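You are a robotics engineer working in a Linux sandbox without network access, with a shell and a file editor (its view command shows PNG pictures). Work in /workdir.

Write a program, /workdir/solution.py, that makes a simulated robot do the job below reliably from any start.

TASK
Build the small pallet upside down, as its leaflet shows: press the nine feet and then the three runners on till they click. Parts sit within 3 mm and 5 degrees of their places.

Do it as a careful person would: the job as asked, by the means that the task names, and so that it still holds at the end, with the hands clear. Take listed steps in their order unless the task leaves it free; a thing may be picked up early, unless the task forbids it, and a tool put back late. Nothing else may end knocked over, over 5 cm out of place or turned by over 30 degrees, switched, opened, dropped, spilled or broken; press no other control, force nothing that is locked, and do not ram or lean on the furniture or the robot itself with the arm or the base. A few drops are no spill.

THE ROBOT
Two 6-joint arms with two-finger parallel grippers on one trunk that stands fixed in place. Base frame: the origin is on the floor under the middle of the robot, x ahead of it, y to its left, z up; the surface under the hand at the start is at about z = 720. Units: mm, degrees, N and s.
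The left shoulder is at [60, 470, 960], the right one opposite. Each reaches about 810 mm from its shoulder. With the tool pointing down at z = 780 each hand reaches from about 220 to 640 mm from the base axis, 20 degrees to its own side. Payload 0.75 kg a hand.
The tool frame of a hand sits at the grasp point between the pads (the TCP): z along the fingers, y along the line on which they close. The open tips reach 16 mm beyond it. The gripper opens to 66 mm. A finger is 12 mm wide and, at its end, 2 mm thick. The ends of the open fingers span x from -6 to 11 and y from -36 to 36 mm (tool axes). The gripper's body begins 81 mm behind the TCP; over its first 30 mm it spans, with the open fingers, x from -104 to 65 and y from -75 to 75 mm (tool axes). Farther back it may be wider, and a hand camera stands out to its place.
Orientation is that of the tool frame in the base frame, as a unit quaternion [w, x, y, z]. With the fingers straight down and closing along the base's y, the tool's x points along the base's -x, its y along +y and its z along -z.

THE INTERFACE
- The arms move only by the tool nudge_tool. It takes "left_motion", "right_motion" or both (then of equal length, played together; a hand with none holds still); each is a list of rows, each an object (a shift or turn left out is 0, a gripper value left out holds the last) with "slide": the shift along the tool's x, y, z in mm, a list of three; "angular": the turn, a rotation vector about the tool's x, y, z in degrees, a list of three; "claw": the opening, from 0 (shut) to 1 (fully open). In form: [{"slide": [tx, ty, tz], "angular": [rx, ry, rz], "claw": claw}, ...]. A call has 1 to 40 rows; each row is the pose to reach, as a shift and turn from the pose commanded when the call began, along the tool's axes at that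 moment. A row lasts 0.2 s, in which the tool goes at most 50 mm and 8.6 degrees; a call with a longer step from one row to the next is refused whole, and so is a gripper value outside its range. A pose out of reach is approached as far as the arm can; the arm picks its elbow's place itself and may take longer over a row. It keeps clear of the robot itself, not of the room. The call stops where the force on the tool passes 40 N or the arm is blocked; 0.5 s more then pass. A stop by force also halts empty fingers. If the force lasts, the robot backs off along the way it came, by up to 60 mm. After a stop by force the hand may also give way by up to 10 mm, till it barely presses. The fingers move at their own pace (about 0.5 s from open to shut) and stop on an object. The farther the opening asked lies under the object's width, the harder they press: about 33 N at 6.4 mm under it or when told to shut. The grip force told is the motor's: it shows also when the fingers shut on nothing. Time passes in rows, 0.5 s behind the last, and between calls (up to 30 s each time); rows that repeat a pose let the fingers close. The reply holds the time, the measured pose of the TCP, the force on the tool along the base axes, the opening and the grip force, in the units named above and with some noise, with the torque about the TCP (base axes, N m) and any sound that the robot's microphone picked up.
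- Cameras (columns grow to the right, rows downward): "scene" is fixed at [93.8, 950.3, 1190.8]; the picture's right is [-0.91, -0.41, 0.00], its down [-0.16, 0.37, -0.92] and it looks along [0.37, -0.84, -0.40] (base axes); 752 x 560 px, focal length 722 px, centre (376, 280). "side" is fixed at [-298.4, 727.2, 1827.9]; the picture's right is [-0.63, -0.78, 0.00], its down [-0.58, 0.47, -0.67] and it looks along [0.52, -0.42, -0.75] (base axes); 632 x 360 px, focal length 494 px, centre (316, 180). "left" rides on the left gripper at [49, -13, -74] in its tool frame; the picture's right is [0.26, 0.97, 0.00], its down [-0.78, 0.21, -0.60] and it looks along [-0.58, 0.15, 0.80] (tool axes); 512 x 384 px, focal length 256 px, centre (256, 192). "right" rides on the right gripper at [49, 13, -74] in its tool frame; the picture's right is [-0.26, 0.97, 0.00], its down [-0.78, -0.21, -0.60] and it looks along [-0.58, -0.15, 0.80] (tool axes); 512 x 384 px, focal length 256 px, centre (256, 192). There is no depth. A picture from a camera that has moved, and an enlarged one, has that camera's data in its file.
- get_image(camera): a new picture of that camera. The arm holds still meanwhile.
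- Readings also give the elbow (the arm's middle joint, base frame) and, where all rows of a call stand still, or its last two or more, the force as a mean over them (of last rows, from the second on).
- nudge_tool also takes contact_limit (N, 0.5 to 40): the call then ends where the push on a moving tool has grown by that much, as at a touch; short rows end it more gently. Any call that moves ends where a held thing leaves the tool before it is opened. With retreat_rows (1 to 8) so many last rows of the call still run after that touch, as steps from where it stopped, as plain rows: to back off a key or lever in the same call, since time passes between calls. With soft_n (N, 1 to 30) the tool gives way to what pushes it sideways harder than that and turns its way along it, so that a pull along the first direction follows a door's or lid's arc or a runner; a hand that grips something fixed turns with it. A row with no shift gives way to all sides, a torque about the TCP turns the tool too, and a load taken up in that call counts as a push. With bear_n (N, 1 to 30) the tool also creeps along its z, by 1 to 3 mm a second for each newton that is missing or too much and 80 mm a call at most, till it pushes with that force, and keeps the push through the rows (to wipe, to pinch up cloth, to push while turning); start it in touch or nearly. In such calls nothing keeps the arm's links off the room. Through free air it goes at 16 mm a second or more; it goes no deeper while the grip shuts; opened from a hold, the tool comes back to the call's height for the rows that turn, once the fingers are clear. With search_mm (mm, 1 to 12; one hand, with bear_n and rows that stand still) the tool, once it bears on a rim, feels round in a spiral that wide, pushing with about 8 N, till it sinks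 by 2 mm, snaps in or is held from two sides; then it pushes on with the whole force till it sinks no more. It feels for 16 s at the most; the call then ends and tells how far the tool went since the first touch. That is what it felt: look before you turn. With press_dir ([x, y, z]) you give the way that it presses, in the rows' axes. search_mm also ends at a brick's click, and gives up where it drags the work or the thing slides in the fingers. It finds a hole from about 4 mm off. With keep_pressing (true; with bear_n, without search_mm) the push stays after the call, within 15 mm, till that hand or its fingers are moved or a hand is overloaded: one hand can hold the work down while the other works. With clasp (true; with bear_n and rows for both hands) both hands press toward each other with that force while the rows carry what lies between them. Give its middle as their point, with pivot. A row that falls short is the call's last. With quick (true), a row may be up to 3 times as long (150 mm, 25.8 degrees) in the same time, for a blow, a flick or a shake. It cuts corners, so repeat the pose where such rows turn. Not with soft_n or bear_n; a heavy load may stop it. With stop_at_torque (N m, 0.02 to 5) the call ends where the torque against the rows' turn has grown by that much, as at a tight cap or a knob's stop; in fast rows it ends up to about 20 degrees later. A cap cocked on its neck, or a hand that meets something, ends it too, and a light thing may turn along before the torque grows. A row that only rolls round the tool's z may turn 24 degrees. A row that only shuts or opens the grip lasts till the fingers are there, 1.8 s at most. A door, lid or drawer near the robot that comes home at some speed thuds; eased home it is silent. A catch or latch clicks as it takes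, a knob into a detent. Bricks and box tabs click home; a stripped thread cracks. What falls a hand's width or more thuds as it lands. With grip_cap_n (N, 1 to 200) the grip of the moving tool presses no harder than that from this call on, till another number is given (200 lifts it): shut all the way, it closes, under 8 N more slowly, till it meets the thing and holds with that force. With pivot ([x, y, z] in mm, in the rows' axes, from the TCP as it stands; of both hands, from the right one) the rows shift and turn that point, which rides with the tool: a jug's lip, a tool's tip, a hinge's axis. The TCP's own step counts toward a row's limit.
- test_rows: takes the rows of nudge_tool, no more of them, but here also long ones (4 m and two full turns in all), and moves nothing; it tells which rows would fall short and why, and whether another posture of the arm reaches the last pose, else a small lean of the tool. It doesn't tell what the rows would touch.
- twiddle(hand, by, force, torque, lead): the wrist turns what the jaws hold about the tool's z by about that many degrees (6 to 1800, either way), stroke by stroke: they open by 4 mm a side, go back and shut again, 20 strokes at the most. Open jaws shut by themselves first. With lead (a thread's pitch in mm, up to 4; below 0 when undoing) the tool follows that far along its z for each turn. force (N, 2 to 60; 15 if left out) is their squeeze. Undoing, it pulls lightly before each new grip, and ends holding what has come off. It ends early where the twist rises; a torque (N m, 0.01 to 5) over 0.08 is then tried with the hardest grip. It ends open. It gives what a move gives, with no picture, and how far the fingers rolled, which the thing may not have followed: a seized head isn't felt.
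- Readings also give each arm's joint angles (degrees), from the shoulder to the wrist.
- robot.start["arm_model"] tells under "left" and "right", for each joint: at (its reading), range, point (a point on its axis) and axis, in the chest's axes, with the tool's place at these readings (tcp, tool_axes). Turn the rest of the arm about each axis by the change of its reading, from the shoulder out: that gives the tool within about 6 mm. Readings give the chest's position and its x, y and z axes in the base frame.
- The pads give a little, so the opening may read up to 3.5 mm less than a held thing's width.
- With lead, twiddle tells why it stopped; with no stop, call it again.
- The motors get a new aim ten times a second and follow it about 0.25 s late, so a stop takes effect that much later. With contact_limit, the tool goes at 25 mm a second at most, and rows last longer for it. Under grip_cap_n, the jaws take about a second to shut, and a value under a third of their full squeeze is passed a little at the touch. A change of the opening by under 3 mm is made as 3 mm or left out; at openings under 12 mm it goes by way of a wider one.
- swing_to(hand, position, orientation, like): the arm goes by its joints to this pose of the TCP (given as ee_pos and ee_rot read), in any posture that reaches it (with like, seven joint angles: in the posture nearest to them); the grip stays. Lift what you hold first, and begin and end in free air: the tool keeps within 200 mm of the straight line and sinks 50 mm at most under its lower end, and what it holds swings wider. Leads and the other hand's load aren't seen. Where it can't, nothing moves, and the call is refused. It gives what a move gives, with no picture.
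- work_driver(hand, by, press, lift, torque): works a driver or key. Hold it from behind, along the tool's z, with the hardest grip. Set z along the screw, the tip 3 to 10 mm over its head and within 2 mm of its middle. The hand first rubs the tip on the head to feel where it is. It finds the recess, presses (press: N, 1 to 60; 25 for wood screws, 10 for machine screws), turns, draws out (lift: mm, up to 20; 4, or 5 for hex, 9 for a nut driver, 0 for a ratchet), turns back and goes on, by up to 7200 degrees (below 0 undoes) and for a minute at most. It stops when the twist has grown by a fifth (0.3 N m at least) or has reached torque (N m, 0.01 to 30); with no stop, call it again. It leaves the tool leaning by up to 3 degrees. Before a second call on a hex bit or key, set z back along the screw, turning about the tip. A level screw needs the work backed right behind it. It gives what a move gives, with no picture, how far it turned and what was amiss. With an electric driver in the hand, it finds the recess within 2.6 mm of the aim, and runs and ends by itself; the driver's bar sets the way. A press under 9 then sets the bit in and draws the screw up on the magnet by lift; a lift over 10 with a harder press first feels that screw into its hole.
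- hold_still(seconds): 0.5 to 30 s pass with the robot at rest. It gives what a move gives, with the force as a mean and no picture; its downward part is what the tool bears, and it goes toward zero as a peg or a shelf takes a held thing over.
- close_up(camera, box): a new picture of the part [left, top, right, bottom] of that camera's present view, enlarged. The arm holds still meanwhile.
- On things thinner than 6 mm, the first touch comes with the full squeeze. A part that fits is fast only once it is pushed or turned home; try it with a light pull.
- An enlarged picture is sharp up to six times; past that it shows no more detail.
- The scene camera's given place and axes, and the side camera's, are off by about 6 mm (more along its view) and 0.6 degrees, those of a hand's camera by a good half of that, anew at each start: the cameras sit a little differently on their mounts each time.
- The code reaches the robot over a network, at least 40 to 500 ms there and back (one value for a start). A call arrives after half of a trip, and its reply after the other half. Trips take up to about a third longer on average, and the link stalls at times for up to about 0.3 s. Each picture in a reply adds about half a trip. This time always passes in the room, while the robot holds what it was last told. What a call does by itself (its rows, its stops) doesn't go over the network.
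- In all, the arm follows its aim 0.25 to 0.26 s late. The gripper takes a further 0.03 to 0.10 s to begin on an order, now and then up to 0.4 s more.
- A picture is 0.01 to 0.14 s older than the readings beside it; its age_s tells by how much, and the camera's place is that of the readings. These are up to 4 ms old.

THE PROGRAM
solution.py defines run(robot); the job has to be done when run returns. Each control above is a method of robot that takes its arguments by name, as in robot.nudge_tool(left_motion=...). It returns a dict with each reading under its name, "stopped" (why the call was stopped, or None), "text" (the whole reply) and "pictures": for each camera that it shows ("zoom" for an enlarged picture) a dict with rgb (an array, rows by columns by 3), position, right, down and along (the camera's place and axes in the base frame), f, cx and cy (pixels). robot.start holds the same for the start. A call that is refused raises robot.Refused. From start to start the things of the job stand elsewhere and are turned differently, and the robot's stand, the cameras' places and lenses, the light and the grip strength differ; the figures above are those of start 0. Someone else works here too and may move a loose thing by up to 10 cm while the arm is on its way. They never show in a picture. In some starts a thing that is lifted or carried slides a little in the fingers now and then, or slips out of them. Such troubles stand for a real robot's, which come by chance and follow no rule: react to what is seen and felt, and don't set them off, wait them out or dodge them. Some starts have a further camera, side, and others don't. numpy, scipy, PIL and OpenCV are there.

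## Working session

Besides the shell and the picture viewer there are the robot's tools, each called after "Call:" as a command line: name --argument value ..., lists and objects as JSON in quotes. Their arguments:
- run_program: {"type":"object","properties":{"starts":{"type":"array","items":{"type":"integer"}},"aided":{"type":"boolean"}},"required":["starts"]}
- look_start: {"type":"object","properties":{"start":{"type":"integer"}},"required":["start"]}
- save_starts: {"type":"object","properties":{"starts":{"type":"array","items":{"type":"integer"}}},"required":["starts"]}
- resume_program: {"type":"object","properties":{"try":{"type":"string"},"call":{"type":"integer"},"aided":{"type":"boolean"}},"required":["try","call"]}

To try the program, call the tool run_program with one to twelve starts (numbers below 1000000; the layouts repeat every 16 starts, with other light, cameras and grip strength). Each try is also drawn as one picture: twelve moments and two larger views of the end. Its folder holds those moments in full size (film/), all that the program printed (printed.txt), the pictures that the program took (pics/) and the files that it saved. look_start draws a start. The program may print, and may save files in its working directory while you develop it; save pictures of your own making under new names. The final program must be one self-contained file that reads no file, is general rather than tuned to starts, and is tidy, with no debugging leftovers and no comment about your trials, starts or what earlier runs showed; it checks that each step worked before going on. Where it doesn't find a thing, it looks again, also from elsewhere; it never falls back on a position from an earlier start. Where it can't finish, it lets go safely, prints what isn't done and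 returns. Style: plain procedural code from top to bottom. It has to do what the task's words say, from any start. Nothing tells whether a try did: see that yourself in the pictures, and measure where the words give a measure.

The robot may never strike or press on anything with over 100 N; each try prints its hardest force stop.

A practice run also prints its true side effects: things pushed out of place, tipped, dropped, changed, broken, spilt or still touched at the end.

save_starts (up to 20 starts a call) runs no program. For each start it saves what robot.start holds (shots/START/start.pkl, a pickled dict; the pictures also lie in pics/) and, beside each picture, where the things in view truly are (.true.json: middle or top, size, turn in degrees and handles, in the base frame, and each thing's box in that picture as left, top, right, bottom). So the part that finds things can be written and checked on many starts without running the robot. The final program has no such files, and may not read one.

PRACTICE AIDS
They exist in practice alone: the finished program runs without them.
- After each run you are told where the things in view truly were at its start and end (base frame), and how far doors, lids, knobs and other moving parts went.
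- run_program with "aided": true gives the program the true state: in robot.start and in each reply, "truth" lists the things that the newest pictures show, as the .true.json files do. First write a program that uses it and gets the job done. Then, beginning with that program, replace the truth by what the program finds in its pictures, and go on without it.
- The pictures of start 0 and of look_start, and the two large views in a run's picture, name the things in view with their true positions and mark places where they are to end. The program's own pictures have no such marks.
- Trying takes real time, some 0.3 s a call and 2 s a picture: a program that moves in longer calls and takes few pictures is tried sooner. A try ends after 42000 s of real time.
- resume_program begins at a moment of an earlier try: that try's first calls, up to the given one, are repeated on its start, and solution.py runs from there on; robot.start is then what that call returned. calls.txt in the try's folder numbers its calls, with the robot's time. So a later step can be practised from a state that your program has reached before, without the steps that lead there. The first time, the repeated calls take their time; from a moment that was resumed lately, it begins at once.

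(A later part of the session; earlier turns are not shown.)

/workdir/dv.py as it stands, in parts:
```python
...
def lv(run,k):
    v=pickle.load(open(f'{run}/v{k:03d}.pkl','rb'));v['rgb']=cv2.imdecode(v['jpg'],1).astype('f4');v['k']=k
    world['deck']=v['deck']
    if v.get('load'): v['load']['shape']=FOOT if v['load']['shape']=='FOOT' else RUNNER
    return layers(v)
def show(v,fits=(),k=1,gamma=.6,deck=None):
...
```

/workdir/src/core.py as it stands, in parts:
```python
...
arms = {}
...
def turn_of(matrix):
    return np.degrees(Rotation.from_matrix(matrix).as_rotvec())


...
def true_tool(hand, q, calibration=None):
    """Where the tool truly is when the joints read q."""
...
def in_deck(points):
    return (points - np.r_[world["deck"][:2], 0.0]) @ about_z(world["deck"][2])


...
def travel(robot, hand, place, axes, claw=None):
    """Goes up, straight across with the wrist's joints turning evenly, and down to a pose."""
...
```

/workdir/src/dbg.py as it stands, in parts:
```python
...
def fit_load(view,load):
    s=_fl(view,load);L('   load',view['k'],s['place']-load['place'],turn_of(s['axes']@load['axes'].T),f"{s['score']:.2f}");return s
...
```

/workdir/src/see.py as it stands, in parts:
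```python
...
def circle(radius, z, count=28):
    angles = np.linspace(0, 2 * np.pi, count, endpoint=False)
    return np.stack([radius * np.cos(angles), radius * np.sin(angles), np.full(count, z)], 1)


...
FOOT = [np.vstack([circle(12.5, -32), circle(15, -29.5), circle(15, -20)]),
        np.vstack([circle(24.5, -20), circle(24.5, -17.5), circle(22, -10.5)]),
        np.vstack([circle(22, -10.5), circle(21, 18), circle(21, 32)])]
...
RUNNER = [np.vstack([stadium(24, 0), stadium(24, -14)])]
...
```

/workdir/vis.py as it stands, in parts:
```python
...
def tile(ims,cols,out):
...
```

```bash
cd /workdir && grep -n "SEAT\|MISHAP\|survey" runs/013_start5/log.txt | cut -c1-260; tail -45 runs/013_start5/log.txt | cut -c1-220
```

```text
3:survey views 18 24 expected 9 ['[333. 366. 758.] t0 0.82', '[420. 366. 757.] t0 0.81', '[333. 518. 757.] t0 0.78', '[333. 442. 757.] t0 0.77', '[421. 442. 758.] t0 0.77', '[421. 517. 758.] t0 0.75', '[508. 441. 757.] t0 0.65', '[605. 375. 743.] t91 0.88', '[
4:t=92.4 call~53 SEAT 0 left [332.6 366.1 757.6] -> [ -59.1 -105.   762. ] seat=False cost 42 tilt 10 cpu 0.6
7:!!! MISHAP a part has moved call~ 58 view 25 t 105.0
8:survey views 26 32 expected 9 ['[333. 518. 757.] t0 0.80', '[421. 442. 757.] t0 0.78', '[421. 366. 756.] t0 0.77', '[421. 517. 757.] t0 0.74', '[333. 442. 756.] t0 0.69', '[606. 375. 742.] t90 0.89', '[518. 487. 748.] t93 0.65', '[328. 365. 748.] t94 0.58', 
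9:t=121.7 call~72 SEAT 0 left [332.9 442.3 755.8] -> [ -59.1 -105.   762. ] seat=False cost 44 tilt 10 cpu 0.6
23:t=153.7 call~90 SEAT 0 right [396.7 -16.5 762. ] -> [ 118.4 -168.   766. ] seat=True cost 12 tilt 25 cpu 0.1
40:t=185.3 call~115 SEAT 1 left [333.2 517.9 756.7] -> [118.4   0.  766. ] seat=True cost 27 tilt 20 cpu 0.1
57:t=221.8 call~139 SEAT 2 left [420.8 365.6 756.4] -> [118.4 168.  766. ] seat=True cost 11 tilt 10 cpu 0.1
74:t=248.8 call~162 SEAT 3 left [420.8 441.9 757.2] -> [   0. -168.  766.] seat=True cost 33 tilt 35 cpu 0.1
91:t=284.5 call~186 SEAT 4 left [420.9 517.4 757.4] -> [  0.   0. 766.] seat=True cost 7 tilt 10 cpu 0.1
108:t=315.7 call~211 SEAT 5 left [509.6 441.8 754.7] -> [  0. 168. 766.] seat=True cost 14 tilt 10 cpu 0.1
125:t=347.4 call~234 SEAT 6 left [328.4 364.6 748.1] -> [415.7 441.6 756. ] seat=False cost 32 tilt 50 cpu 0.1
134:!!! MISHAP the grip missed a part call~ 244 view 67 t 368.7
137:survey views 68 74 expected 3 ['[604. 375. 742.] t90 0.94', '[520. 484. 742.] t98 0.76', '[328. 364. 747.] t93 0.62']
138:t=387.1 call~258 SEAT 6 left [328.4 364.4 747.1] -> [415.7 441.6 756. ] seat=False cost 33 tilt 50 cpu 0.1
140:!!! MISHAP a part is not where it was call~ 260 view 74 t 391.5
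147:survey views 75 81 expected 3 ['[605. 374. 736.] t93 0.97', '[515. 484. 742.] t90 0.83', '[687. 271. 745.] t92 0.77']
148:t=396.9 call~272 SEAT 6 left [514.7 484.3 742. ] -> [415.7 441.6 756. ] seat=False cost 50 tilt 50 cpu 0.1
155:!!! MISHAP the grip missed a part call~ 288 view 82 t 465.3
162:survey views 83 89 expected 3 ['[607. 374. 739.] t89 0.94', '[519. 484. 742.] t99 0.85', '[327. 363. 746.] t97 0.73', '[694. 273. 746.] t94 0.70']
163:t=492.0 call~307 SEAT 6 left [327.  363.4 745.5] -> [415.7 441.6 756. ] seat=False cost 35 tilt 50 cpu 0.1
165:!!! MISHAP a part is not where it was call~ 310 view 89 t 498.7
185:survey views 90 100 expected 3 ['[447.  67. 766.] t89 0.90', '[583.  73. 764.] t94 0.86', '[371. 730. 744.] t92 0.66', '[798. 260. 745.] t91 0.65', '[503. 498. 745.] t94 0.61', '[ 388. -119.  745.] t89 0.59', '[ 732. -198.  745.] t97 0.58', '[ 525. -127.  
186:t=526.2 call~340 SEAT 6 left [583.3  72.9 764.4] -> [415.7 441.6 756. ] seat=False cost 52 tilt 50 cpu 1.5
189:!!! MISHAP a part is not where it was call~ 343 view 100 t 540.8
      >> 341 ['left hand out of reach, approached as far as the arm can: row 1 (row 1: joint 5 at its end (1 is at the shoulder); short by 37.0 mm and 3.0 degrees)']
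      >> 342 ['left hand out of reach, approached as far as the arm can: row 3 (row 3: joint 4 at its end (1 is at the shoulder); short by 13.0 mm and 3.0 degrees)']
!!! MISHAP a part is not where it was call~ 343 view 100 t 540.8
      >> 344 ['left hand out of reach, approached as far as the arm can: row 3 (row 3: joint 5 at its end (1 is at the shoulder); short by 9.0 mm and 0.0 degrees)']
      >> 345 ['left hand out of reach, approached as far as the arm can: row 1 (row 1: joint 5 at its end (1 is at the shoulder); short by 8.0 mm and 4.0 degrees)']
      >> 347 ['left hand out of reach, approached as far as the arm can: row 1 (row 1: joint 5 at its end (1 is at the shoulder); short by 35.0 mm and 3.0 degrees)']
      >> 348 ['left hand out of reach, approached as far as the arm can: row 2 (row 2: joint 4, 5 at its end (1 is at the shoulder); short by 9.0 mm and 7.0 degrees)']
      >> 350 ['left hand out of reach, approached as far as the arm can: row 1 (row 1: joint 4, 5 at its end (1 is at the shoulder); short by 38.0 mm and 4.0 degrees']
      >> 351 ['left hand out of reach, approached as far as the arm can: row 1 (row 1: joint 4, 5 at its end (1 is at the shoulder); short by 4.0 mm and 3.0 degrees)']
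      >> 353 ['left hand out of reach, approached as far as the arm can: row 1 (row 1: joint 4, 5 at its end (1 is at the shoulder); short by 35.0 mm and 3.0 degrees']
      >> 354 ['left hand out of reach, approached as far as the arm can: row 1 (row 1: joint 4, 5 at its end (1 is at the shoulder); short by 8.0 mm and 3.0 degrees)']
      >> 356 ['left hand out of reach, approached as far as the arm can: row 1 (row 1: joint 4, 5 at its end (1 is at the shoulder); short by 42.0 mm and 3.0 degrees']
      >> 357 ['left hand out of reach, approached as far as the arm can: row 1 (row 1: joint 4, 5 at its end (1 is at the shoulder); short by 20.0 mm and 5.0 degrees']
      >> 359 ['left hand out of reach, approached as far as the arm can: row 1 (row 1: joint 4, 5 at its end (1 is at the shoulder); short by 37.0 mm and 1.0 degrees']
      >> 360 ['left hand out of reach, approached as far as the arm can: row 1 (row 1: joint 4, 5 at its end (1 is at the shoulder); short by 16.0 mm and 6.0 degrees']
      >> 362 ['left hand out of reach, approached as far as the arm can: row 1 (row 1: joint 4, 5 at its end (1 is at the shoulder); short by 36.0 mm and 2.0 degrees']
      >> 363 ['left hand out of reach, approached as far as the arm can: row 2 (row 2: joint 5 at its end (1 is at the shoulder); short by 9.0 mm and 6.0 degrees)']
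      >> 364 ['left hand out of reach, approached as far as the arm can: row 2 (row 2: joint 4, 5 at its end (1 is at the shoulder); short by 8.0 mm and 4.0 degrees)']
      >> 366 ['left hand out of reach, approached as far as the arm can: row 1 (row 1: joint 5 at its end (1 is at the shoulder); short by 24.0 mm and 1.0 degrees)']
      >> 367 ['left hand out of reach, approached as far as the arm can: row 1 (row 1: joint 5 at its end (1 is at the shoulder); short by 19.0 mm and 6.0 degrees)']
      >> 369 ['left hand out of reach, approached as far as the arm can: row 1 (row 1: joint 5 at its end (1 is at the shoulder); short by 34.0 mm and 2.0 degrees)']
      >> 370 ['left hand out of reach, approached as far as the arm can: row 1 (row 1: joint 5 at its end (1 is at the shoulder); short by 7.0 mm and 6.0 degrees)']
      >> 373 ['left hand out of reach, approached as far as the arm can: row 1 (row 1: joint 5 at its end (1 is at the shoulder); short by 48.0 mm and 2.0 degrees)']
      >> 374 ["left hand out of reach, approached as far as the arm can: row 25 (row 25: the arm would meet the robot's body; short by 9.0 mm and 1.0 degrees)"]
      >> 375 ['left hand out of reach, approached as far as the arm can: row 4 (row 4: joint 5 at its end (1 is at the shoulder); short by 37.0 mm and 6.0 degrees)']
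      >> 376 ['left hand out of reach, approached as far as the arm can: row 2 (row 2: joint 5 at its end (1 is at the shoulder); short by 10.0 mm and 3.0 degrees)']
   deck False [0. 0. 0.] (0, 0, 0.0)
      >> 378 ["left hand out of reach, approached as far as the arm can: row 8 (row 8: the arm would meet the robot's body; short by 45.0 mm and 8.0 degrees)"]
      >> 379 ["left hand out of reach, approached as far as the arm can: row 1 (row 1: the arm would meet the robot's body; short by 11.0 mm and 6.0 degrees)"]
      >> 381 ["left hand out of reach, approached as far as the arm can: row 1 (row 1: the arm would meet the robot's body; short by 29.0 mm and 8.0 degrees)"]
      >> 382 ["left hand out of reach, approached as far as the arm can: row 2 (row 2: the arm would meet the robot's body; short by 5.0 mm and 6.0 degrees)"]
      >> 383 ["left hand out of reach, approached as far as the arm can: row 4 (row 4: the arm would meet the robot's body; short by 3.0 mm and 1.0 degrees)"]
      >> 384 ["left hand out of reach, approached as far as the arm can: row 1 (row 1: the arm would meet the robot's body; short by 12.0 mm and 8.0 degrees)"]
      >> 385 ['left hand out of reach, approached as far as the arm can: row 1 (row 1: joint 5 at its end (1 is at the shoulder); short by 17.0 mm and 6.0 degrees)']
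      >> 386 ['left hand out of reach, approached as far as the arm can: row 1 (row 1: joint 5 at its end (1 is at the shoulder); short by 7.0 mm and 2.0 degrees)']
      >> 388 ["left hand out of reach, approached as far as the arm can: row 1 (row 1: the arm would meet the robot's body; short by 33.0 mm and 8.0 degrees)"]
      >> 389 ["left hand out of reach, approached as far as the arm can: row 1 (row 1: the arm would meet the robot's body; short by 17.0 mm and 4.0 degrees)"]
      >> 390 ["left hand out of reach, approached as far as the arm can: row 1 (row 1: the arm would meet the robot's body; short by 4.0 mm and 1.0 degrees)"]
      >> 391 ['left hand out of reach, approached as far as the arm can: row 3 (row 3: joint 5 at its end (1 is at the shoulder); short by 12.0 mm and 3.0 degrees)']
      >> 393 ["left hand out of reach, approached as far as the arm can: row 1 (row 1: the arm would meet the robot's body; short by 15.0 mm and 3.0 degrees)"]
      >> 394 ["left hand out of reach, approached as far as the arm can: row 3 (row 3: the arm would meet the robot's body; short by 5.0 mm and 2.0 degrees)"]
      >> 395 ['left hand out of reach, approached as far as the arm can: row 14 (row 14: joint 5 at its end (1 is at the shoulder); short by 7.0 mm and 2.0 degrees)']
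      >> 396 ['left hand out of reach, approached as far as the arm can: row 12 (row 12: joint 5 at its end (1 is at the shoulder); short by 7.0 mm and 2.0 degrees)']
      >> 398 ['left hand out of reach, approached as far as the arm can: row 8 (row 8: joint 2 at its end (1 is at the shoulder); short by 4.0 mm and 0.0 degrees)']
      >> 399 ['left hand out of reach, approached as far as the arm can: row 2 (row 2: joint 2, 5 at its end (1 is at the shoulder); short by 7.0 mm and 4.0 degrees)']
```

```bash
cd /workdir && sed -n 1,9p runs/013_start5/log.txt | cut -c1-330; sed -n 125,170p runs/013_start5/log.txt | cut -c1-240
```

```text
calibrated left [-0.  -0.3  0.  -3.3 -0.3 -0.4 -4.  -1.4  0.6  0.2  0.   0.   0.  -0.  -1.2  0.3  0.1 -0.2] [453.9  89.5   1. ]
calibrated right [ 2.   0.3 -0.2 -2.9 -2.6 -3.1  1.6 -0.3 -2.   0.2 -0.1 -0.   8.3  4.4  1.4 -0.3  0.  -0.2] [453.9  89.5   1. ]
survey views 18 24 expected 9 ['[333. 366. 758.] t0 0.82', '[420. 366. 757.] t0 0.81', '[333. 518. 757.] t0 0.78', '[333. 442. 757.] t0 0.77', '[421. 442. 758.] t0 0.77', '[421. 517. 758.] t0 0.75', '[508. 441. 757.] t0 0.65', '[605. 375. 743.] t91 0.88', '[519. 487. 748.] t91 0.76']
t=92.4 call~53 SEAT 0 left [332.6 366.1 757.6] -> [ -59.1 -105.   762. ] seat=False cost 42 tilt 10 cpu 0.6
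   inspect 24 [-0.4 -0.1 -0.7] 0.71 TRUE-est [ 0.   0.4 -0.8] tilt 0 yaw -0.0 deckerr [0. 0. 0.]
   refit [25] [-0.4 -1.4 -0.6] 0.13
!!! MISHAP a part has moved call~ 58 view 25 t 105.0
survey views 26 32 expected 9 ['[333. 518. 757.] t0 0.80', '[421. 442. 757.] t0 0.78', '[421. 366. 756.] t0 0.77', '[421. 517. 757.] t0 0.74', '[333. 442. 756.] t0 0.69', '[606. 375. 742.] t90 0.89', '[518. 487. 748.] t93 0.65', '[328. 365. 748.] t94 0.58', '[510. 442. 755.] t0 0.61']
t=121.7 call~72 SEAT 0 left [332.9 442.3 755.8] -> [ -59.1 -105.   762. ] seat=False cost 44 tilt 10 cpu 0.6
t=347.4 call~234 SEAT 6 left [328.4 364.6 748.1] -> [415.7 441.6 756. ] seat=False cost 32 tilt 50 cpu 0.1
   inspect 66 [ 0.5  0.7 -1.6] 0.70 TRUE-est [-0.7  0.1  0.5] tilt 93 yaw 13.0 deckerr [ 1.1 -1.3  0.1]
      >> 237 ["left hand out of reach, approached as far as the arm can: row 31 (row 31: the arm would meet the robot's body; short by 3.0 mm and 0.0 degrees)"]
      >> 238 ["left hand out of reach, approached as far as the arm can: row 2 (row 2: the arm would meet the robot's body; short by 7.0 mm and 0.0 degrees)"]
   refit [67] [ 0.8  1.  -0.3] 0.77
   refit [66, 67] [0.1 0.6 0.2] 0.83
      >> 240 ["left hand out of reach, approached as far as the arm can: row 4 (row 4: the arm would meet the robot's body; short by 4.0 mm and 0.0 degrees)"]
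      >> 241 ["left hand out of reach, approached as far as the arm can: row 7 (row 7: the arm would meet the robot's body; short by 11.0 mm and 0.0 degrees)"]
   settle 3 [  9.6 -16.   96.9  -2.9  -2.4   2.1] q [ 49.   3. 153. -91.  39. -30.] reach 197
!!! MISHAP the grip missed a part call~ 244 view 67 t 368.7
      >> 255 ['left hand out of reach, approached as far as the arm can: row 1 (row 1: the arm is stretched; short by 5.0 mm and 0.0 degrees)']
      >> 257 ['left hand out of reach, approached as far as the arm can: row 1 (row 1: the arm is stretched; short by 35.0 mm and 3.0 degrees)']
survey views 68 74 expected 3 ['[604. 375. 742.] t90 0.94', '[520. 484. 742.] t98 0.76', '[328. 364. 747.] t93 0.62']
t=387.1 call~258 SEAT 6 left [328.4 364.4 747.1] -> [415.7 441.6 756. ] seat=False cost 33 tilt 50 cpu 0.1
      >> 259 ['left hand out of reach, approached as far as the arm can: row 1 (row 1: the arm is stretched; short by 36.0 mm and 4.0 degrees)']
!!! MISHAP a part is not where it was call~ 260 view 74 t 391.5
      >> 261 ['left hand out of reach, approached as far as the arm can: row 1 (row 1: the arm is stretched; short by 43.0 mm and 2.0 degrees)']
      >> 263 ['left hand out of reach, approached as far as the arm can: row 1 (row 1: the arm is stretched; short by 44.0 mm and 4.0 degrees)']
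      >> 265 ['left hand out of reach, approached as far as the arm can: row 1 (row 1: the arm is stretched; short by 46.0 mm and 2.0 degrees)']
      >> 267 ['left hand out of reach, approached as far as the arm can: row 1 (row 1: the arm is stretched; short by 38.0 mm and 2.0 degrees)']
      >> 269 ['left hand out of reach, approached as far as the arm can: row 1 (row 1: joint 5 at its end (1 is at the shoulder); short by 38.0 mm and 1.0 degrees)']
      >> 271 ['left hand out of reach, approached as far as the arm can: row 1 (row 1: the arm is stretched; short by 35.0 mm and 4.0 degrees)']
survey views 75 81 expected 3 ['[605. 374. 736.] t93 0.97', '[515. 484. 742.] t90 0.83', '[687. 271. 745.] t92 0.77']
t=396.9 call~272 SEAT 6 left [514.7 484.3 742. ] -> [415.7 441.6 756. ] seat=False cost 50 tilt 50 cpu 0.1
      >> 273 ['left hand out of reach, approached as far as the arm can: row 1 (row 1: the arm is stretched; short by 41.0 mm and 4.0 degrees)']
   inspect 81 [ 0.2 -0.2 -0.6] 0.68 TRUE-est [ 2.3 -0.4  5.7] tilt 94 yaw -9.0 deckerr [ 1.1 -1.3  0.1]
      >> 275 ['left hand out of reach, approached as far as the arm can: row 1 (row 1: the arm is stretched; short by 44.0 mm and 2.0 degrees)']
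   refit [82] [ 0.6  0.6 -0.3] 0.54
   refit [81, 82] [ 0.2  0.1 -0.1] 0.71
   settle 6 [  80.2  -67.4  217.6   50.3   -1.2 -148. ] q [ 5. 38. 51.  6. 92. 18.] reach 331
!!! MISHAP the grip missed a part call~ 288 view 82 t 465.3
      >> 291 ['left hand out of reach, approached as far as the arm can: row 5 (row 5: joint 6 at its end (1 is at the shoulder); short by 17.0 mm and 9.0 degrees)']
      >> 294 ['left hand out of reach, approached as far as the arm can: row 2 (row 2: joint 6 at its end (1 is at the shoulder); short by 10.0 mm and 6.0 degrees)']
      >> 297 ['left hand out of reach, approached as far as the arm can: row 6 (row 6: joint 6 at its end (1 is at the shoulder); short by 3.0 mm and 3.0 degrees)']
      >> 300 ['left hand out of reach, approached as far as the arm can: row 1 (row 1: joint 6 at its end (1 is at the shoulder); short by 7.0 mm and 5.0 degrees)']
      >> 303 ["left hand out of reach, approached as far as the arm can: row 5 (row 5: the arm can't take that pose from this posture; short by 5.0 mm and 2.0 degree"]
      >> 305 ['left hand out of reach, approached as far as the arm can: row 1 (row 1: joint 6 at its end (1 is at the shoulder); short by 4.0 mm and 2.0 degrees)']
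survey views 83 89 expected 3 ['[607. 374. 739.] t89 0.94', '[519. 484. 742.] t99 0.85', '[327. 363. 746.] t97 0.73', '[694. 273. 746.] t94 0.70']
t=492.0 call~307 SEAT 6 left [327.  363.4 745.5] -> [415.7 441.6 756. ] seat=False cost 35 tilt 50 cpu 0.1
      >> 308 ["left hand out of reach, approached as far as the arm can: row 1 (row 1: the arm can't take that pose from this posture; short by 12.0 mm and 8.0 degre"]
!!! MISHAP a part is not where it was call~ 310 view 89 t 498.7
      >> 311 ["left hand out of reach, approached as far as the arm can: row 1 (row 1: the arm can't take that pose from this posture; short by 15.0 mm and 7.0 degre"]
      >> 312 ["left hand out of reach, approached as far as the arm can: row 1 (row 1: the arm can't take that pose from this posture; short by 3.0 mm and 3.0 degree"]
      >> 314 ["left hand out of reach, approached as far as the arm can: row 1 (row 1: the arm can't take that pose from this posture; short by 14.0 mm and 8.0 degre"]
      >> 315 ["left hand out of reach, approached as far as the arm can: row 1 (row 1: the arm can't take that pose from this posture; short by 6.0 mm and 5.0 degree"]
      >> 317 ["left hand out of reach, approached as far as the arm can: row 1 (row 1: the arm can't take that pose from this posture; short by 11.0 mm and 7.0 degre"]
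```

```bash
cd /workdir && cat > t12.py <<'EOF'
from dv import *
run=glob.glob('runs/'+sys.argv[1]+'*')[0]
ims=[]
for k in sys.argv[2:]:
    v=lv(run,int(k));ps=[dict(p,shape=FOOT if p['shape']=='FOOT' else RUNNER) for p in v.get('loose',[])]
    if v['load']: p,R=v['tool'];ps.append(dict(shape=v['load']['shape'],place=p+R@v['load']['place'],axes=R@v['load']['axes']))
    ims.append(show(v,ps));print(k,v['q'].round(0),v['tool'][0].round(0))
tile(ims,3 if len(ims)>4 else 2,'v/a.png')
EOF
python t12.py 013_start5 24 25 66 67 74 82
```

```text
24 [ 21.  -6. 137.   4.  44.   0.] [315. 372. 868.]
25 [ 29.   4. 136. -12.  37.  82.] [326. 360. 825.]
66 [ 21.  -6. 139.   4.  41.   0.] [311. 371. 860.]
67 [ 60.  -1. 159. -80.  42. -34.] [280. 354. 839.]
74 [  3.  49.  16.   3. 119.   5.] [ 583.  443. 1038.]
82 [  3.  42.  35.   3. 106.   6.] [ 589.  446. 1011.]
```

View /workdir/v/a.png

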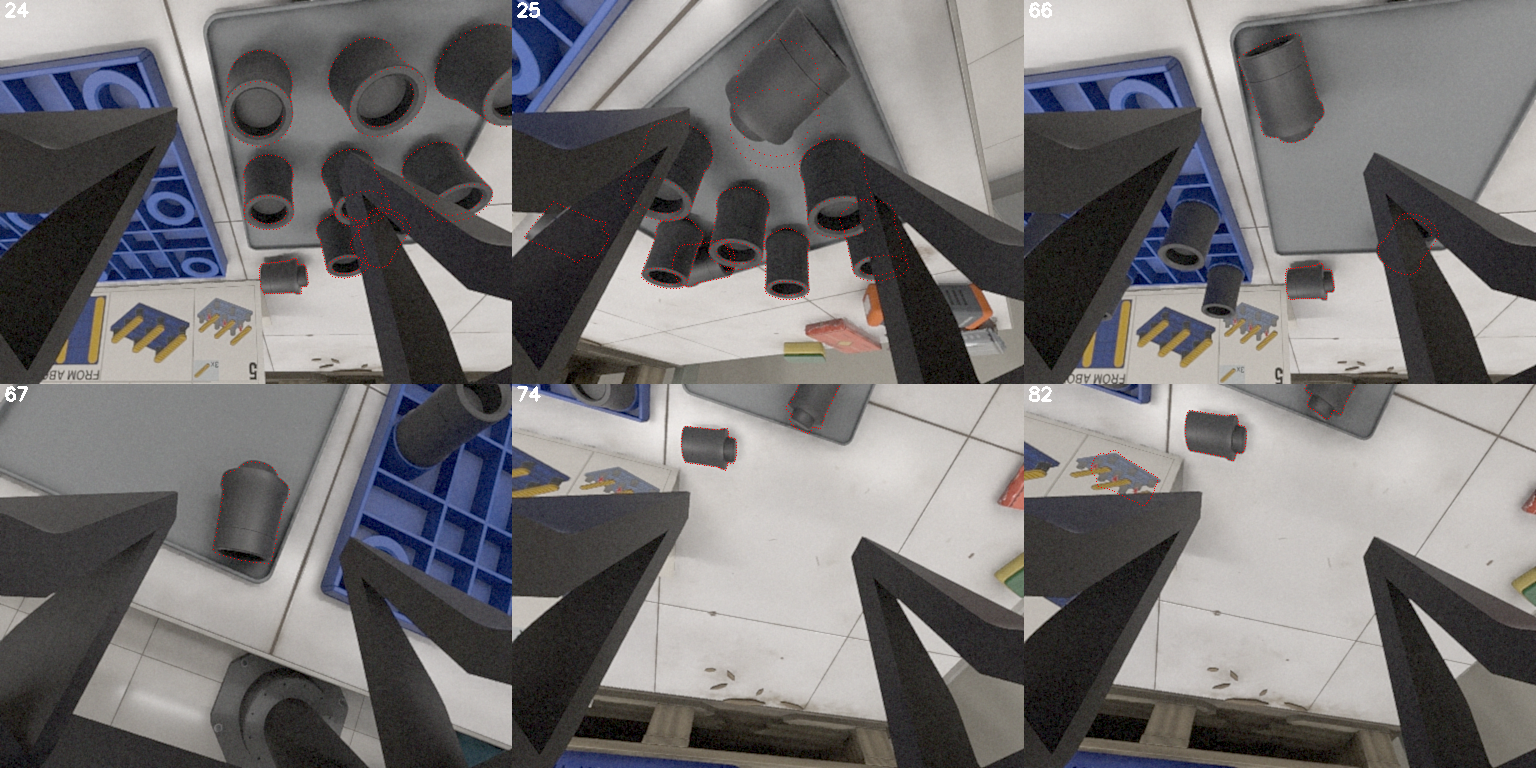

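```bash
cd /workdir && ls runs/013_start5 | grep -v "^v[0-9]"; grep -n "^23[6-9]\|^24[01]" runs/013_start5/calls.txt | cut -c1-400; sed -n 276,305p runs/013_start12/log.txt | cut -c1-200; python t12.py 013_start12 106 107 108 109 110 119
```

```text
calls.txt
film
film.png
log.txt
pics
printed.txt
solution.py
236:236 325.1 s get_image
237:237 326.3 s nudge_tool
238:238 327.4 s nudge_tool
239:239 328.8 s nudge_tool
240:240 334.6 s nudge_tool
241:241 334.6 s get_image
   took 47.5 [-11.3  -0.    5.3]
   load 107 [0.1 0.7 0.3] [-0.3  8.7 -0.3] 0.36
   deck False [0. 0. 0.] (21, 6, 0.41)
!!! MISHAP the deck has moved call~ 451 view 108 t 645.8
   load 109 [0.4 0.2 0.9] [-0.1  8.8 -0.7] 0.30
   deck True [-0.6 -0.1 -0. ] (39, 10, 0.8)
   settle 1 [-0.1 -0.5 -1.2 -0.2  0.  -0.1] q [ 59.  62.  41. -30.  57.  60.] reach 584
   load 110 [0.6 0.3 1. ] [-0.1  9.8  0.1] 0.39
   deck True [ 0.2  0.4 -0.2] (49, 11, 1.0)
   settle 1 [-0.1 -0.3 -0.7 -0.1  0.  -0.2] q [ 59.  64.  41. -31.  56.  61.] reach 585
   lined TRUE-est [-0.4  0.8 -0.3] tilt 7 yaw 15.6 deckerr [ 0.4 -0.3  0.3]
   let go at [1.6 2.7 3.9] TRUE-est [1.4 2.5 1. ] tilt 1 yaw 16.6 deckerr [ 0.4 -0.3  0.3]
t=658.5 call~461 SEAT 9 left [486.5  51.8 768. ] -> [  0. 168. 812.] seat=True cost 33 tilt 12 cpu 0.0
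   inspect 111 [2.7 2.6 0.1] 0.89 TRUE-est [-1.3 -0.1  0.9] tilt 1 yaw 16.6 deckerr [ 0.4 -0.3  0.3]
   refit [112] [ 0.6  0.5 -0.2] 0.88
   refit [111, 112] [ 0.   0.2 -0. ] 0.93
   settle 1 [ 0.6 -0.5  0.3  0.   0.2 -0.1] q [ 50.  59.  52. -10.  65.  70.] reach 567
   took 47.5 [-22.5   0.    1.9]
   load 113 [-0.3 -0.1  0. ] [0.5 0.1 0.1] 0.83
   deck True [ 0.2 -0.4  0.1] (66, 6, 1.0)
   settle 1 [-0.1 -1.   1.5 -0.3  0.   0.1] q [39. 39. 73. -7. 59. 44.] reach 519
   load 114 [-0.2  0.1  0.4] [ 0.1 -0.1 -0. ] 0.84
   deck True [-0.  -0.1 -0. ] (50, 5, 1.0)
   settle 1 [-0.1 -1.   0.2 -0.1 -0.  -0.2] q [39. 40. 74. -8. 56. 45.] reach 516
   lined TRUE-est [-1.4  0.2  0.8] tilt 1 yaw 0.6 deckerr [0.2 0.1 0.2]
      >> 482 ['heard: snap']
      >> 485 ['stopped in row 2 (left hand): the force on the tool passed its limit at 40 N (the readings are from after the stop); the commanded pose is now the mea']
   press steps 7 h -2.3 before [ 0.4  0.   3.3 -0.2 -0.1 -0. ] after [ 0.4  0.1 -2.3 -0.3 -0.5  0. ]
   let go at [ 0.3  0.1 -2. ] TRUE-est [-0.5  0.1  0. ] tilt 0 yaw 0.6 deckerr [0.2 0.1 0.2]
   refit [115] [ 4.5 -0.1 -0.3] 0.87
106 [  18.   60.   50.    7.  102. -164.] [ 504. -297.  790.]
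107 [ 60.  52.  49. -30.  60.  60.] [454.  42. 870.]
108 [51. 21. 82. -2. 86. -0.] [ 330. -141.  951.]
109 [ 59.  59.  37. -28.  65.  55.] [474.  48. 864.]
110 [ 59.  63.  41. -30.  58.  59.] [474.  49. 803.]
119 [ 53.  53.  52. -35.  56.  66.] [523. -18. 845.]
```

View /workdir/v/a.png

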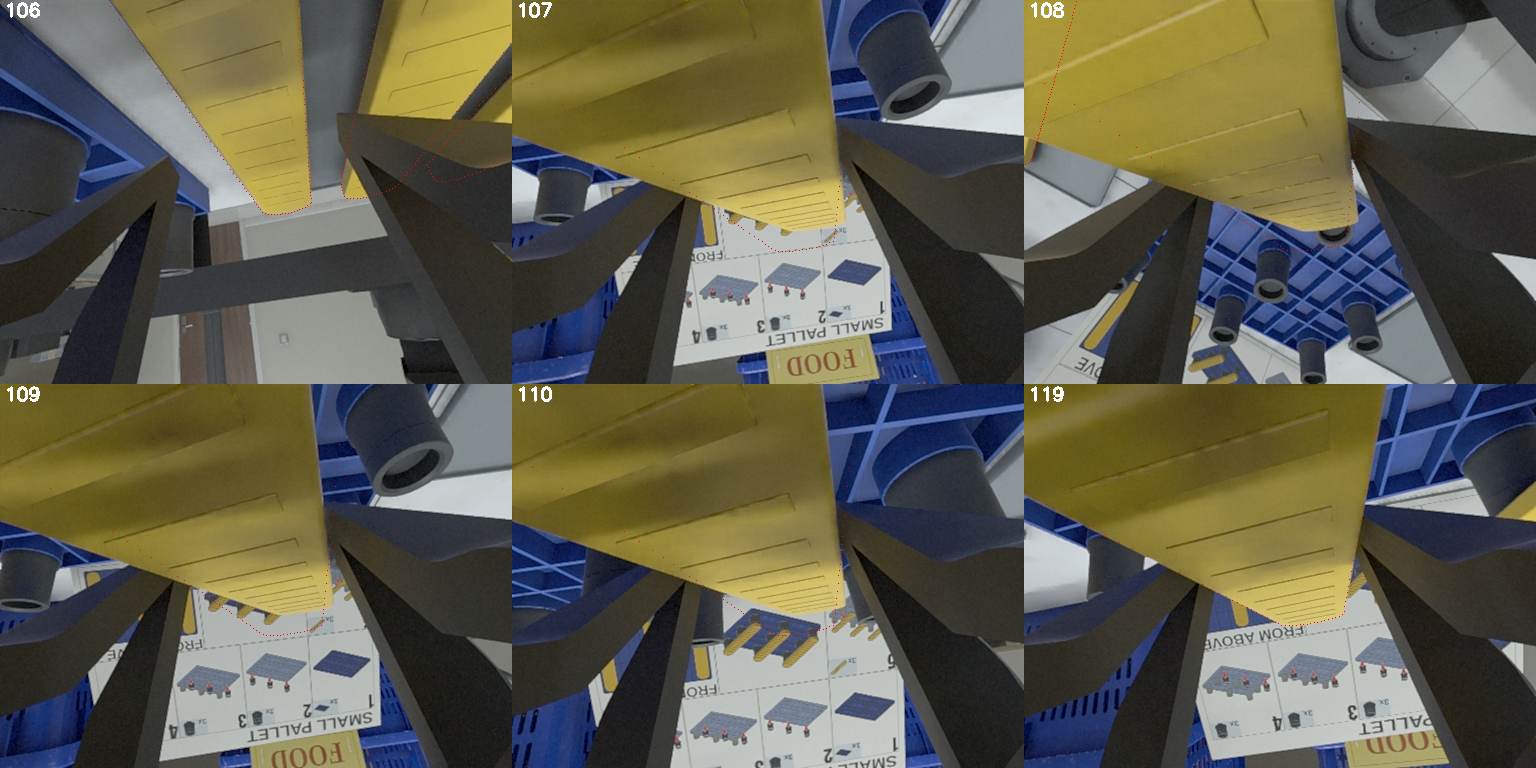

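```bash
cd /workdir && cat > t13.py <<'EOF'
from dv import *
import re
run='runs/013_start12'
cal={}
for l in open(run+'/log.txt'):
    if l.startswith('calibrated'): cal[l.split()[1]]=np.array(l.split('[')[1].split(']')[0].split(),float)
v=lv(run,107);ld=v['load']
arms['right']=dict(calibration=cal['right'],q=np.array([19.,58,63,7,90,-165]))
W=[]
def follow(robot,hand,w,claw=None): W.extend(w)
travel(None,'right',*v['tool'])
pts=np.array([[x,0,-26] for x in (-130,-60,0,60,130)],float)
for q in W[::3]:
    p,R,_=true_tool('right',q);P=p+(pts@ld['axes'].T+ld['place'])@R.T
    print(q.round(0),p.round(0),in_deck(P[[0,-1]]).round(0).tolist())
ims=[]
for r,k in (('runs/013_start12',72),('runs/012_start2',71),('runs/012_start2',66)):
    v=lv(r,k);ld=v['load'];p,R=v['tool'];s=fit_load(v,ld)
    ims.append(show(v,[dict(shape=FOOT,place=p+R@ld['place'],axes=R@ld['axes'])],k=2)[:560,250:850]);ims.append(show(v,[dict(shape=FOOT,place=p+R@s['place'],axes=R@s['axes'])],k=2)[:560,250:850])
tile(ims[::2]+ims[1::2],3,'v/a.png')
EOF
python t13.py
```

```text
Traceback (most recent call last):
  File "/workdir/t13.py", line 11, in <module>
    travel(None,'right',*v['tool'])
    ~~~~~~^^^^^^^^^^^^^^^^^^^^^^^^^
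  File "<string>", line 514, in travel
  File "<string>", line 458, in follow
KeyError: 'lead'
```

View /workdir/v/a.png

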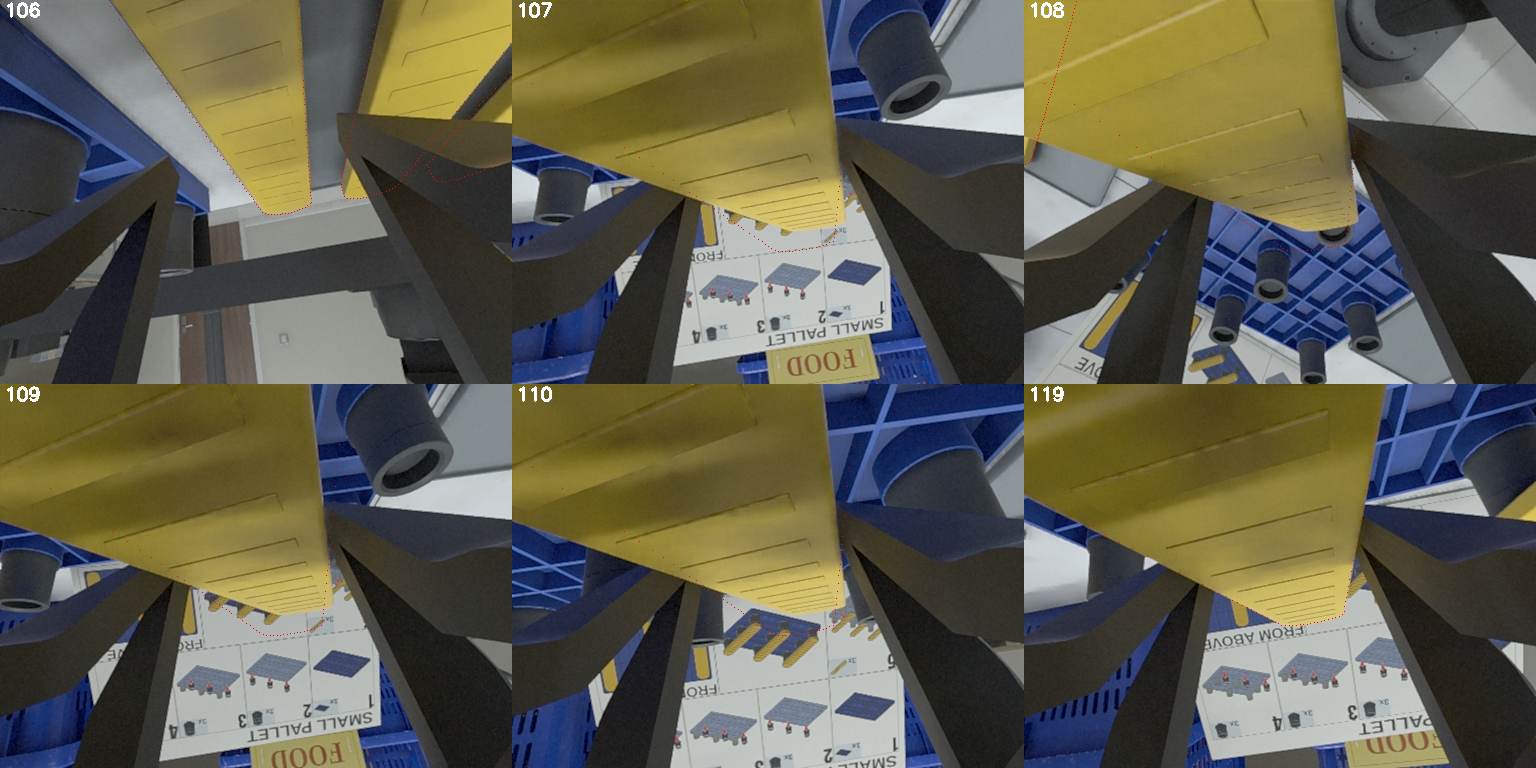

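```bash
cd /workdir && sed -i 's/^def follow(robot,hand,w,claw=None): W.extend(w)/import dv;dv.follow=lambda robot,hand,w,claw=None: W.extend(w)/' t13.py && python t13.py
```

```text
[  19.   55.   64.    7.   92. -165.] [ 474. -298.  768.] [[90.0, -271.0, 743.0], [-170.0, -273.0, 743.0]]
[  19.   48.   63.    7.  100. -163.] [ 474. -298.  838.] [[90.0, -271.0, 814.0], [-170.0, -273.0, 813.0]]
[  21.   44.   60.    6.  105. -156.] [ 473. -288.  885.] [[90.0, -270.0, 865.0], [-169.0, -257.0, 856.0]]
[  25.   43.   61.    3.  101. -139.] [ 472. -261.  885.] [[86.0, -267.0, 881.0], [-163.0, -209.0, 838.0]]
[  29.   43.   61.    0.   98. -121.] [ 470. -233.  885.] [[76.0, -262.0, 900.0], [-150.0, -163.0, 818.0]]
[  34.   42.   60.   -3.   94. -103.] [ 469. -206.  885.] [[57.0, -253.0, 920.0], [-130.0, -119.0, 798.0]]
[ 38.  42.  60.  -6.  91. -85.] [ 467. -178.  885.] [[32.0, -240.0, 935.0], [-103.0, -79.0, 782.0]]
[ 41.  42.  59.  -9.  87. -67.] [ 466. -151.  885.] [[2.0, -222.0, 945.0], [-71.0, -42.0, 773.0]]
[ 45.  43.  58. -12.  84. -49.] [ 464. -123.  885.] [[-31.0, -200.0, 946.0], [-36.0, -8.0, 771.0]]
[ 48.  43.  57. -15.  80. -31.] [462. -96. 885.] [[-64.0, -173.0, 940.0], [-2.0, 21.0, 778.0]]
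[ 51.  44.  56. -18.  76. -13.] [461. -68. 885.] [[-94.0, -140.0, 926.0], [29.0, 45.0, 791.0]]
[ 54.  46.  54. -21.  73.   5.] [459. -41. 885.] [[-119.0, -101.0, 909.0], [56.0, 63.0, 809.0]]
[ 56.  47.  52. -24.  69.  23.] [458. -13. 885.] [[-139.0, -55.0, 890.0], [76.0, 77.0, 829.0]]
[ 58.  49.  50. -27.  66.  41.] [456.  14. 885.] [[-152.0, -5.0, 872.0], [90.0, 85.0, 847.0]]
[ 60.  51.  47. -30.  62.  59.] [454.  42. 885.] [[-159.0, 49.0, 860.0], [98.0, 91.0, 861.0]]
```

View /workdir/v/a.png

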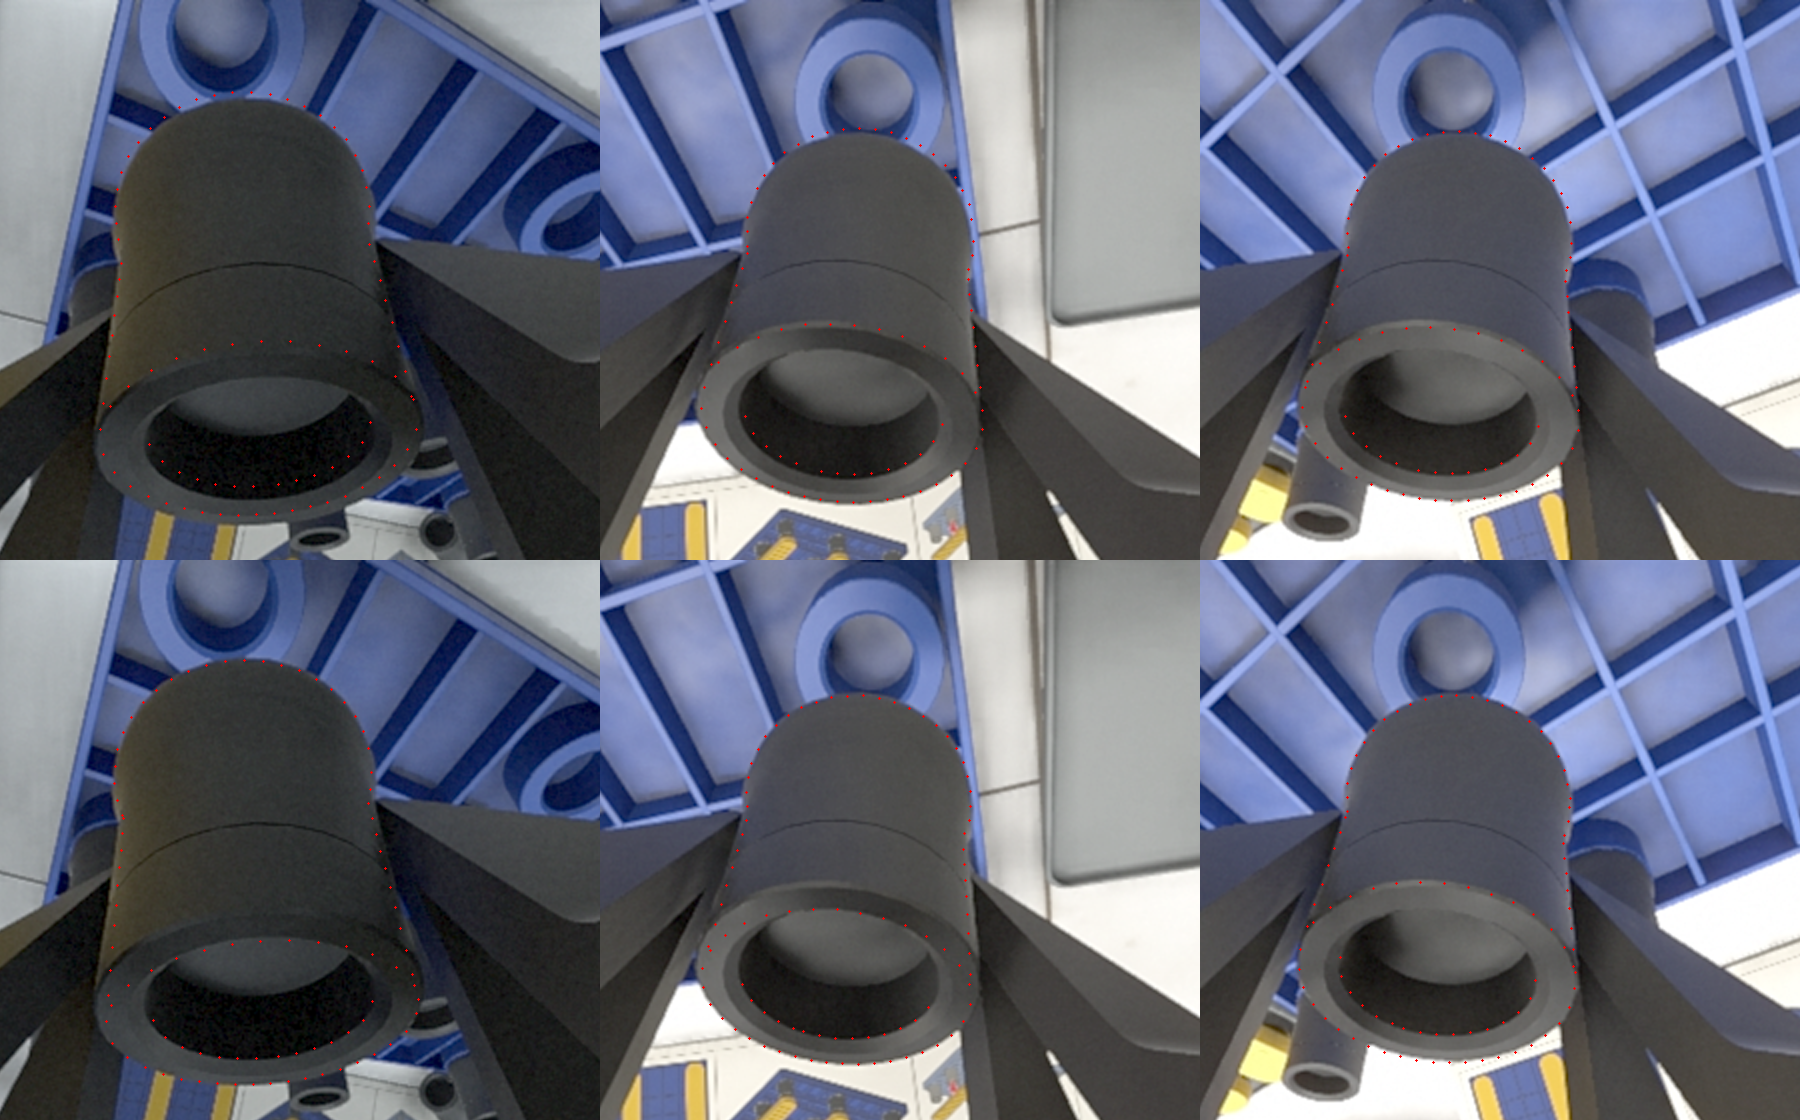

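```bash
cd /workdir && cat > t14.py <<'EOF'
from dv import *
import dv,re
D=[]
for run in ['runs/012_start2']+sorted(glob.glob('runs/013*')):
    L=open(run+'/log.txt').read().split('\n')
    for i,l in enumerate(L):
        m=re.match(r'   load (\d+)',l)
        if m and L[i-1].startswith('   took 44'):
            v=lv(run,int(m[1]));t=[re.search(r'tilt (\d+)',x) for x in L[i:i+9] if 'lined' in x]
            D.append((v,int(t[0][1]) if t and t[0] else -1))
print(len(D))
def ev(name):
    E=[]
    for v,t in D:
        ld=v['load'];s=fit_load(v,ld);E.append(np.r_[s['place']-ld['place'],turn_of(s['axes']@ld['axes'].T),s['score']])
    E=np.array(E);print(name,'med',np.median(E,0),'mad',1.48*np.median(abs(E-np.median(E,0)),0));print(np.sort(E[:,4]).round(1));return E
if __name__=='__main__':
    ev('old')
    em=dv.edge_marks
    def em2(view,shape,place,axes):
        p,n,s=em(view,shape,place,axes);k=s!=-1;return p[k],n[k],s[k]
    dv.edge_marks=em2
    ev('no top')
    for c in (1,1.5,2):
        FOOT[2]=np.vstack([circle(22, -10.5), circle(21, 18), circle(21, 32-c), circle(21-c, 32)])
        ev(f'chamfer {c}')
EOF
python t14.py
```

```text
58
old med [-0.37 -0.03 -0.21 -0.15 -1.09  0.04  0.76] mad [0.79 0.12 0.95 0.3  0.65 0.12 0.04]
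[-2.  -1.9 -1.8 -1.7 -1.7 -1.6 -1.5 -1.5 -1.5 -1.5 -1.5 -1.4 -1.4 -1.4 -1.4 -1.4 -1.4 -1.3 -1.3 -1.3 -1.3 -1.3 -1.2 -1.2 -1.2 -1.2 -1.1 -1.1 -1.1 -1.1 -1.  -1.  -1.
 -0.9 -0.8 -0.6 -0.5 -0.4 -0.4 -0.4 -0.1  0.1  0.1  0.8  1.6  1.7  2.3  3.1  3.1  3.2  3.2  3.3  3.3  3.6  3.7  3.7  3.7  4.1]
no top med [-0.6   0.01  0.05 -0.03  0.11  0.03  0.78] mad [0.78 0.21 0.72 0.18 1.5  0.1  0.01]
[-5.3 -2.  -1.6 -1.4 -1.3 -1.3 -1.2 -1.2 -1.1 -1.  -0.9 -0.9 -0.8 -0.6 -0.6 -0.5 -0.5 -0.5 -0.4 -0.4 -0.2 -0.2 -0.1 -0.1 -0.1 -0.1 -0.   0.   0.1  0.1  0.2  0.4  0.4
  0.5  0.6  0.8  0.8  0.8  0.9  1.1  1.1  1.2  1.2  1.3  1.4  1.5  1.6  1.6  1.7  1.7  1.8  1.8  2.   2.3  2.7  2.7  4.2  5.7]
chamfer 1 med [-0.44 -0.1  -0.49 -0.18 -0.36  0.04  0.78] mad [0.69 0.15 0.75 0.32 0.93 0.12 0.02]
[-6.9 -2.  -1.9 -1.7 -1.6 -1.6 -1.5 -1.4 -1.4 -1.3 -1.2 -1.1 -1.  -1.  -0.9 -0.8 -0.7 -0.7 -0.6 -0.6 -0.6 -0.5 -0.5 -0.5 -0.5 -0.5 -0.4 -0.4 -0.4 -0.4 -0.3 -0.2 -0.1
 -0.1 -0.1 -0.1  0.1  0.1  0.1  0.2  0.2  0.2  0.4  0.4  0.5  0.6  0.6  0.6  1.1  1.2  1.2  1.3  1.4  1.6  1.6  1.7  1.8  1.9]
chamfer 1.5 med [-0.27 -0.11 -0.73 -0.2  -0.45  0.01  0.78] mad [0.73 0.21 0.68 0.31 0.82 0.12 0.02]
[-10.5  -5.8  -5.1  -3.1  -3.   -1.8  -1.6  -1.6  -1.5  -1.5  -1.3  -1.2  -1.   -1.   -1.   -0.9  -0.9  -0.9  -0.8  -0.8  -0.7  -0.7  -0.7  -0.7  -0.6  -0.5  -0.5  -0.5
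  -0.4  -0.4  -0.4  -0.4  -0.3  -0.2  -0.1  -0.1  -0.1  -0.1  -0.   -0.    0.1   0.1   0.2   0.4   0.4   0.5   0.6   0.7   0.7   0.8   1.    1.1   1.2   1.3   1.4   1.7
   1.8   2.2]
chamfer 2 med [-0.39 -0.1  -0.81 -0.14 -0.48  0.03  0.78] mad [0.7  0.22 0.76 0.24 1.34 0.08 0.02]
[-4.5 -3.9 -3.3 -2.6 -2.5 -2.  -1.9 -1.8 -1.8 -1.6 -1.4 -1.4 -1.4 -1.3 -1.3 -1.2 -1.2 -1.1 -0.9 -0.7 -0.7 -0.7 -0.6 -0.6 -0.6 -0.6 -0.6 -0.5 -0.5 -0.5 -0.4 -0.4 -0.3
 -0.1 -0.  -0.   0.1  0.2  0.2  0.2  0.3  0.4  0.5  0.6  0.6  0.6  0.6  0.7  0.8  0.9  1.1  1.1  1.1  1.2  1.3  1.6  3.   6. ]
```

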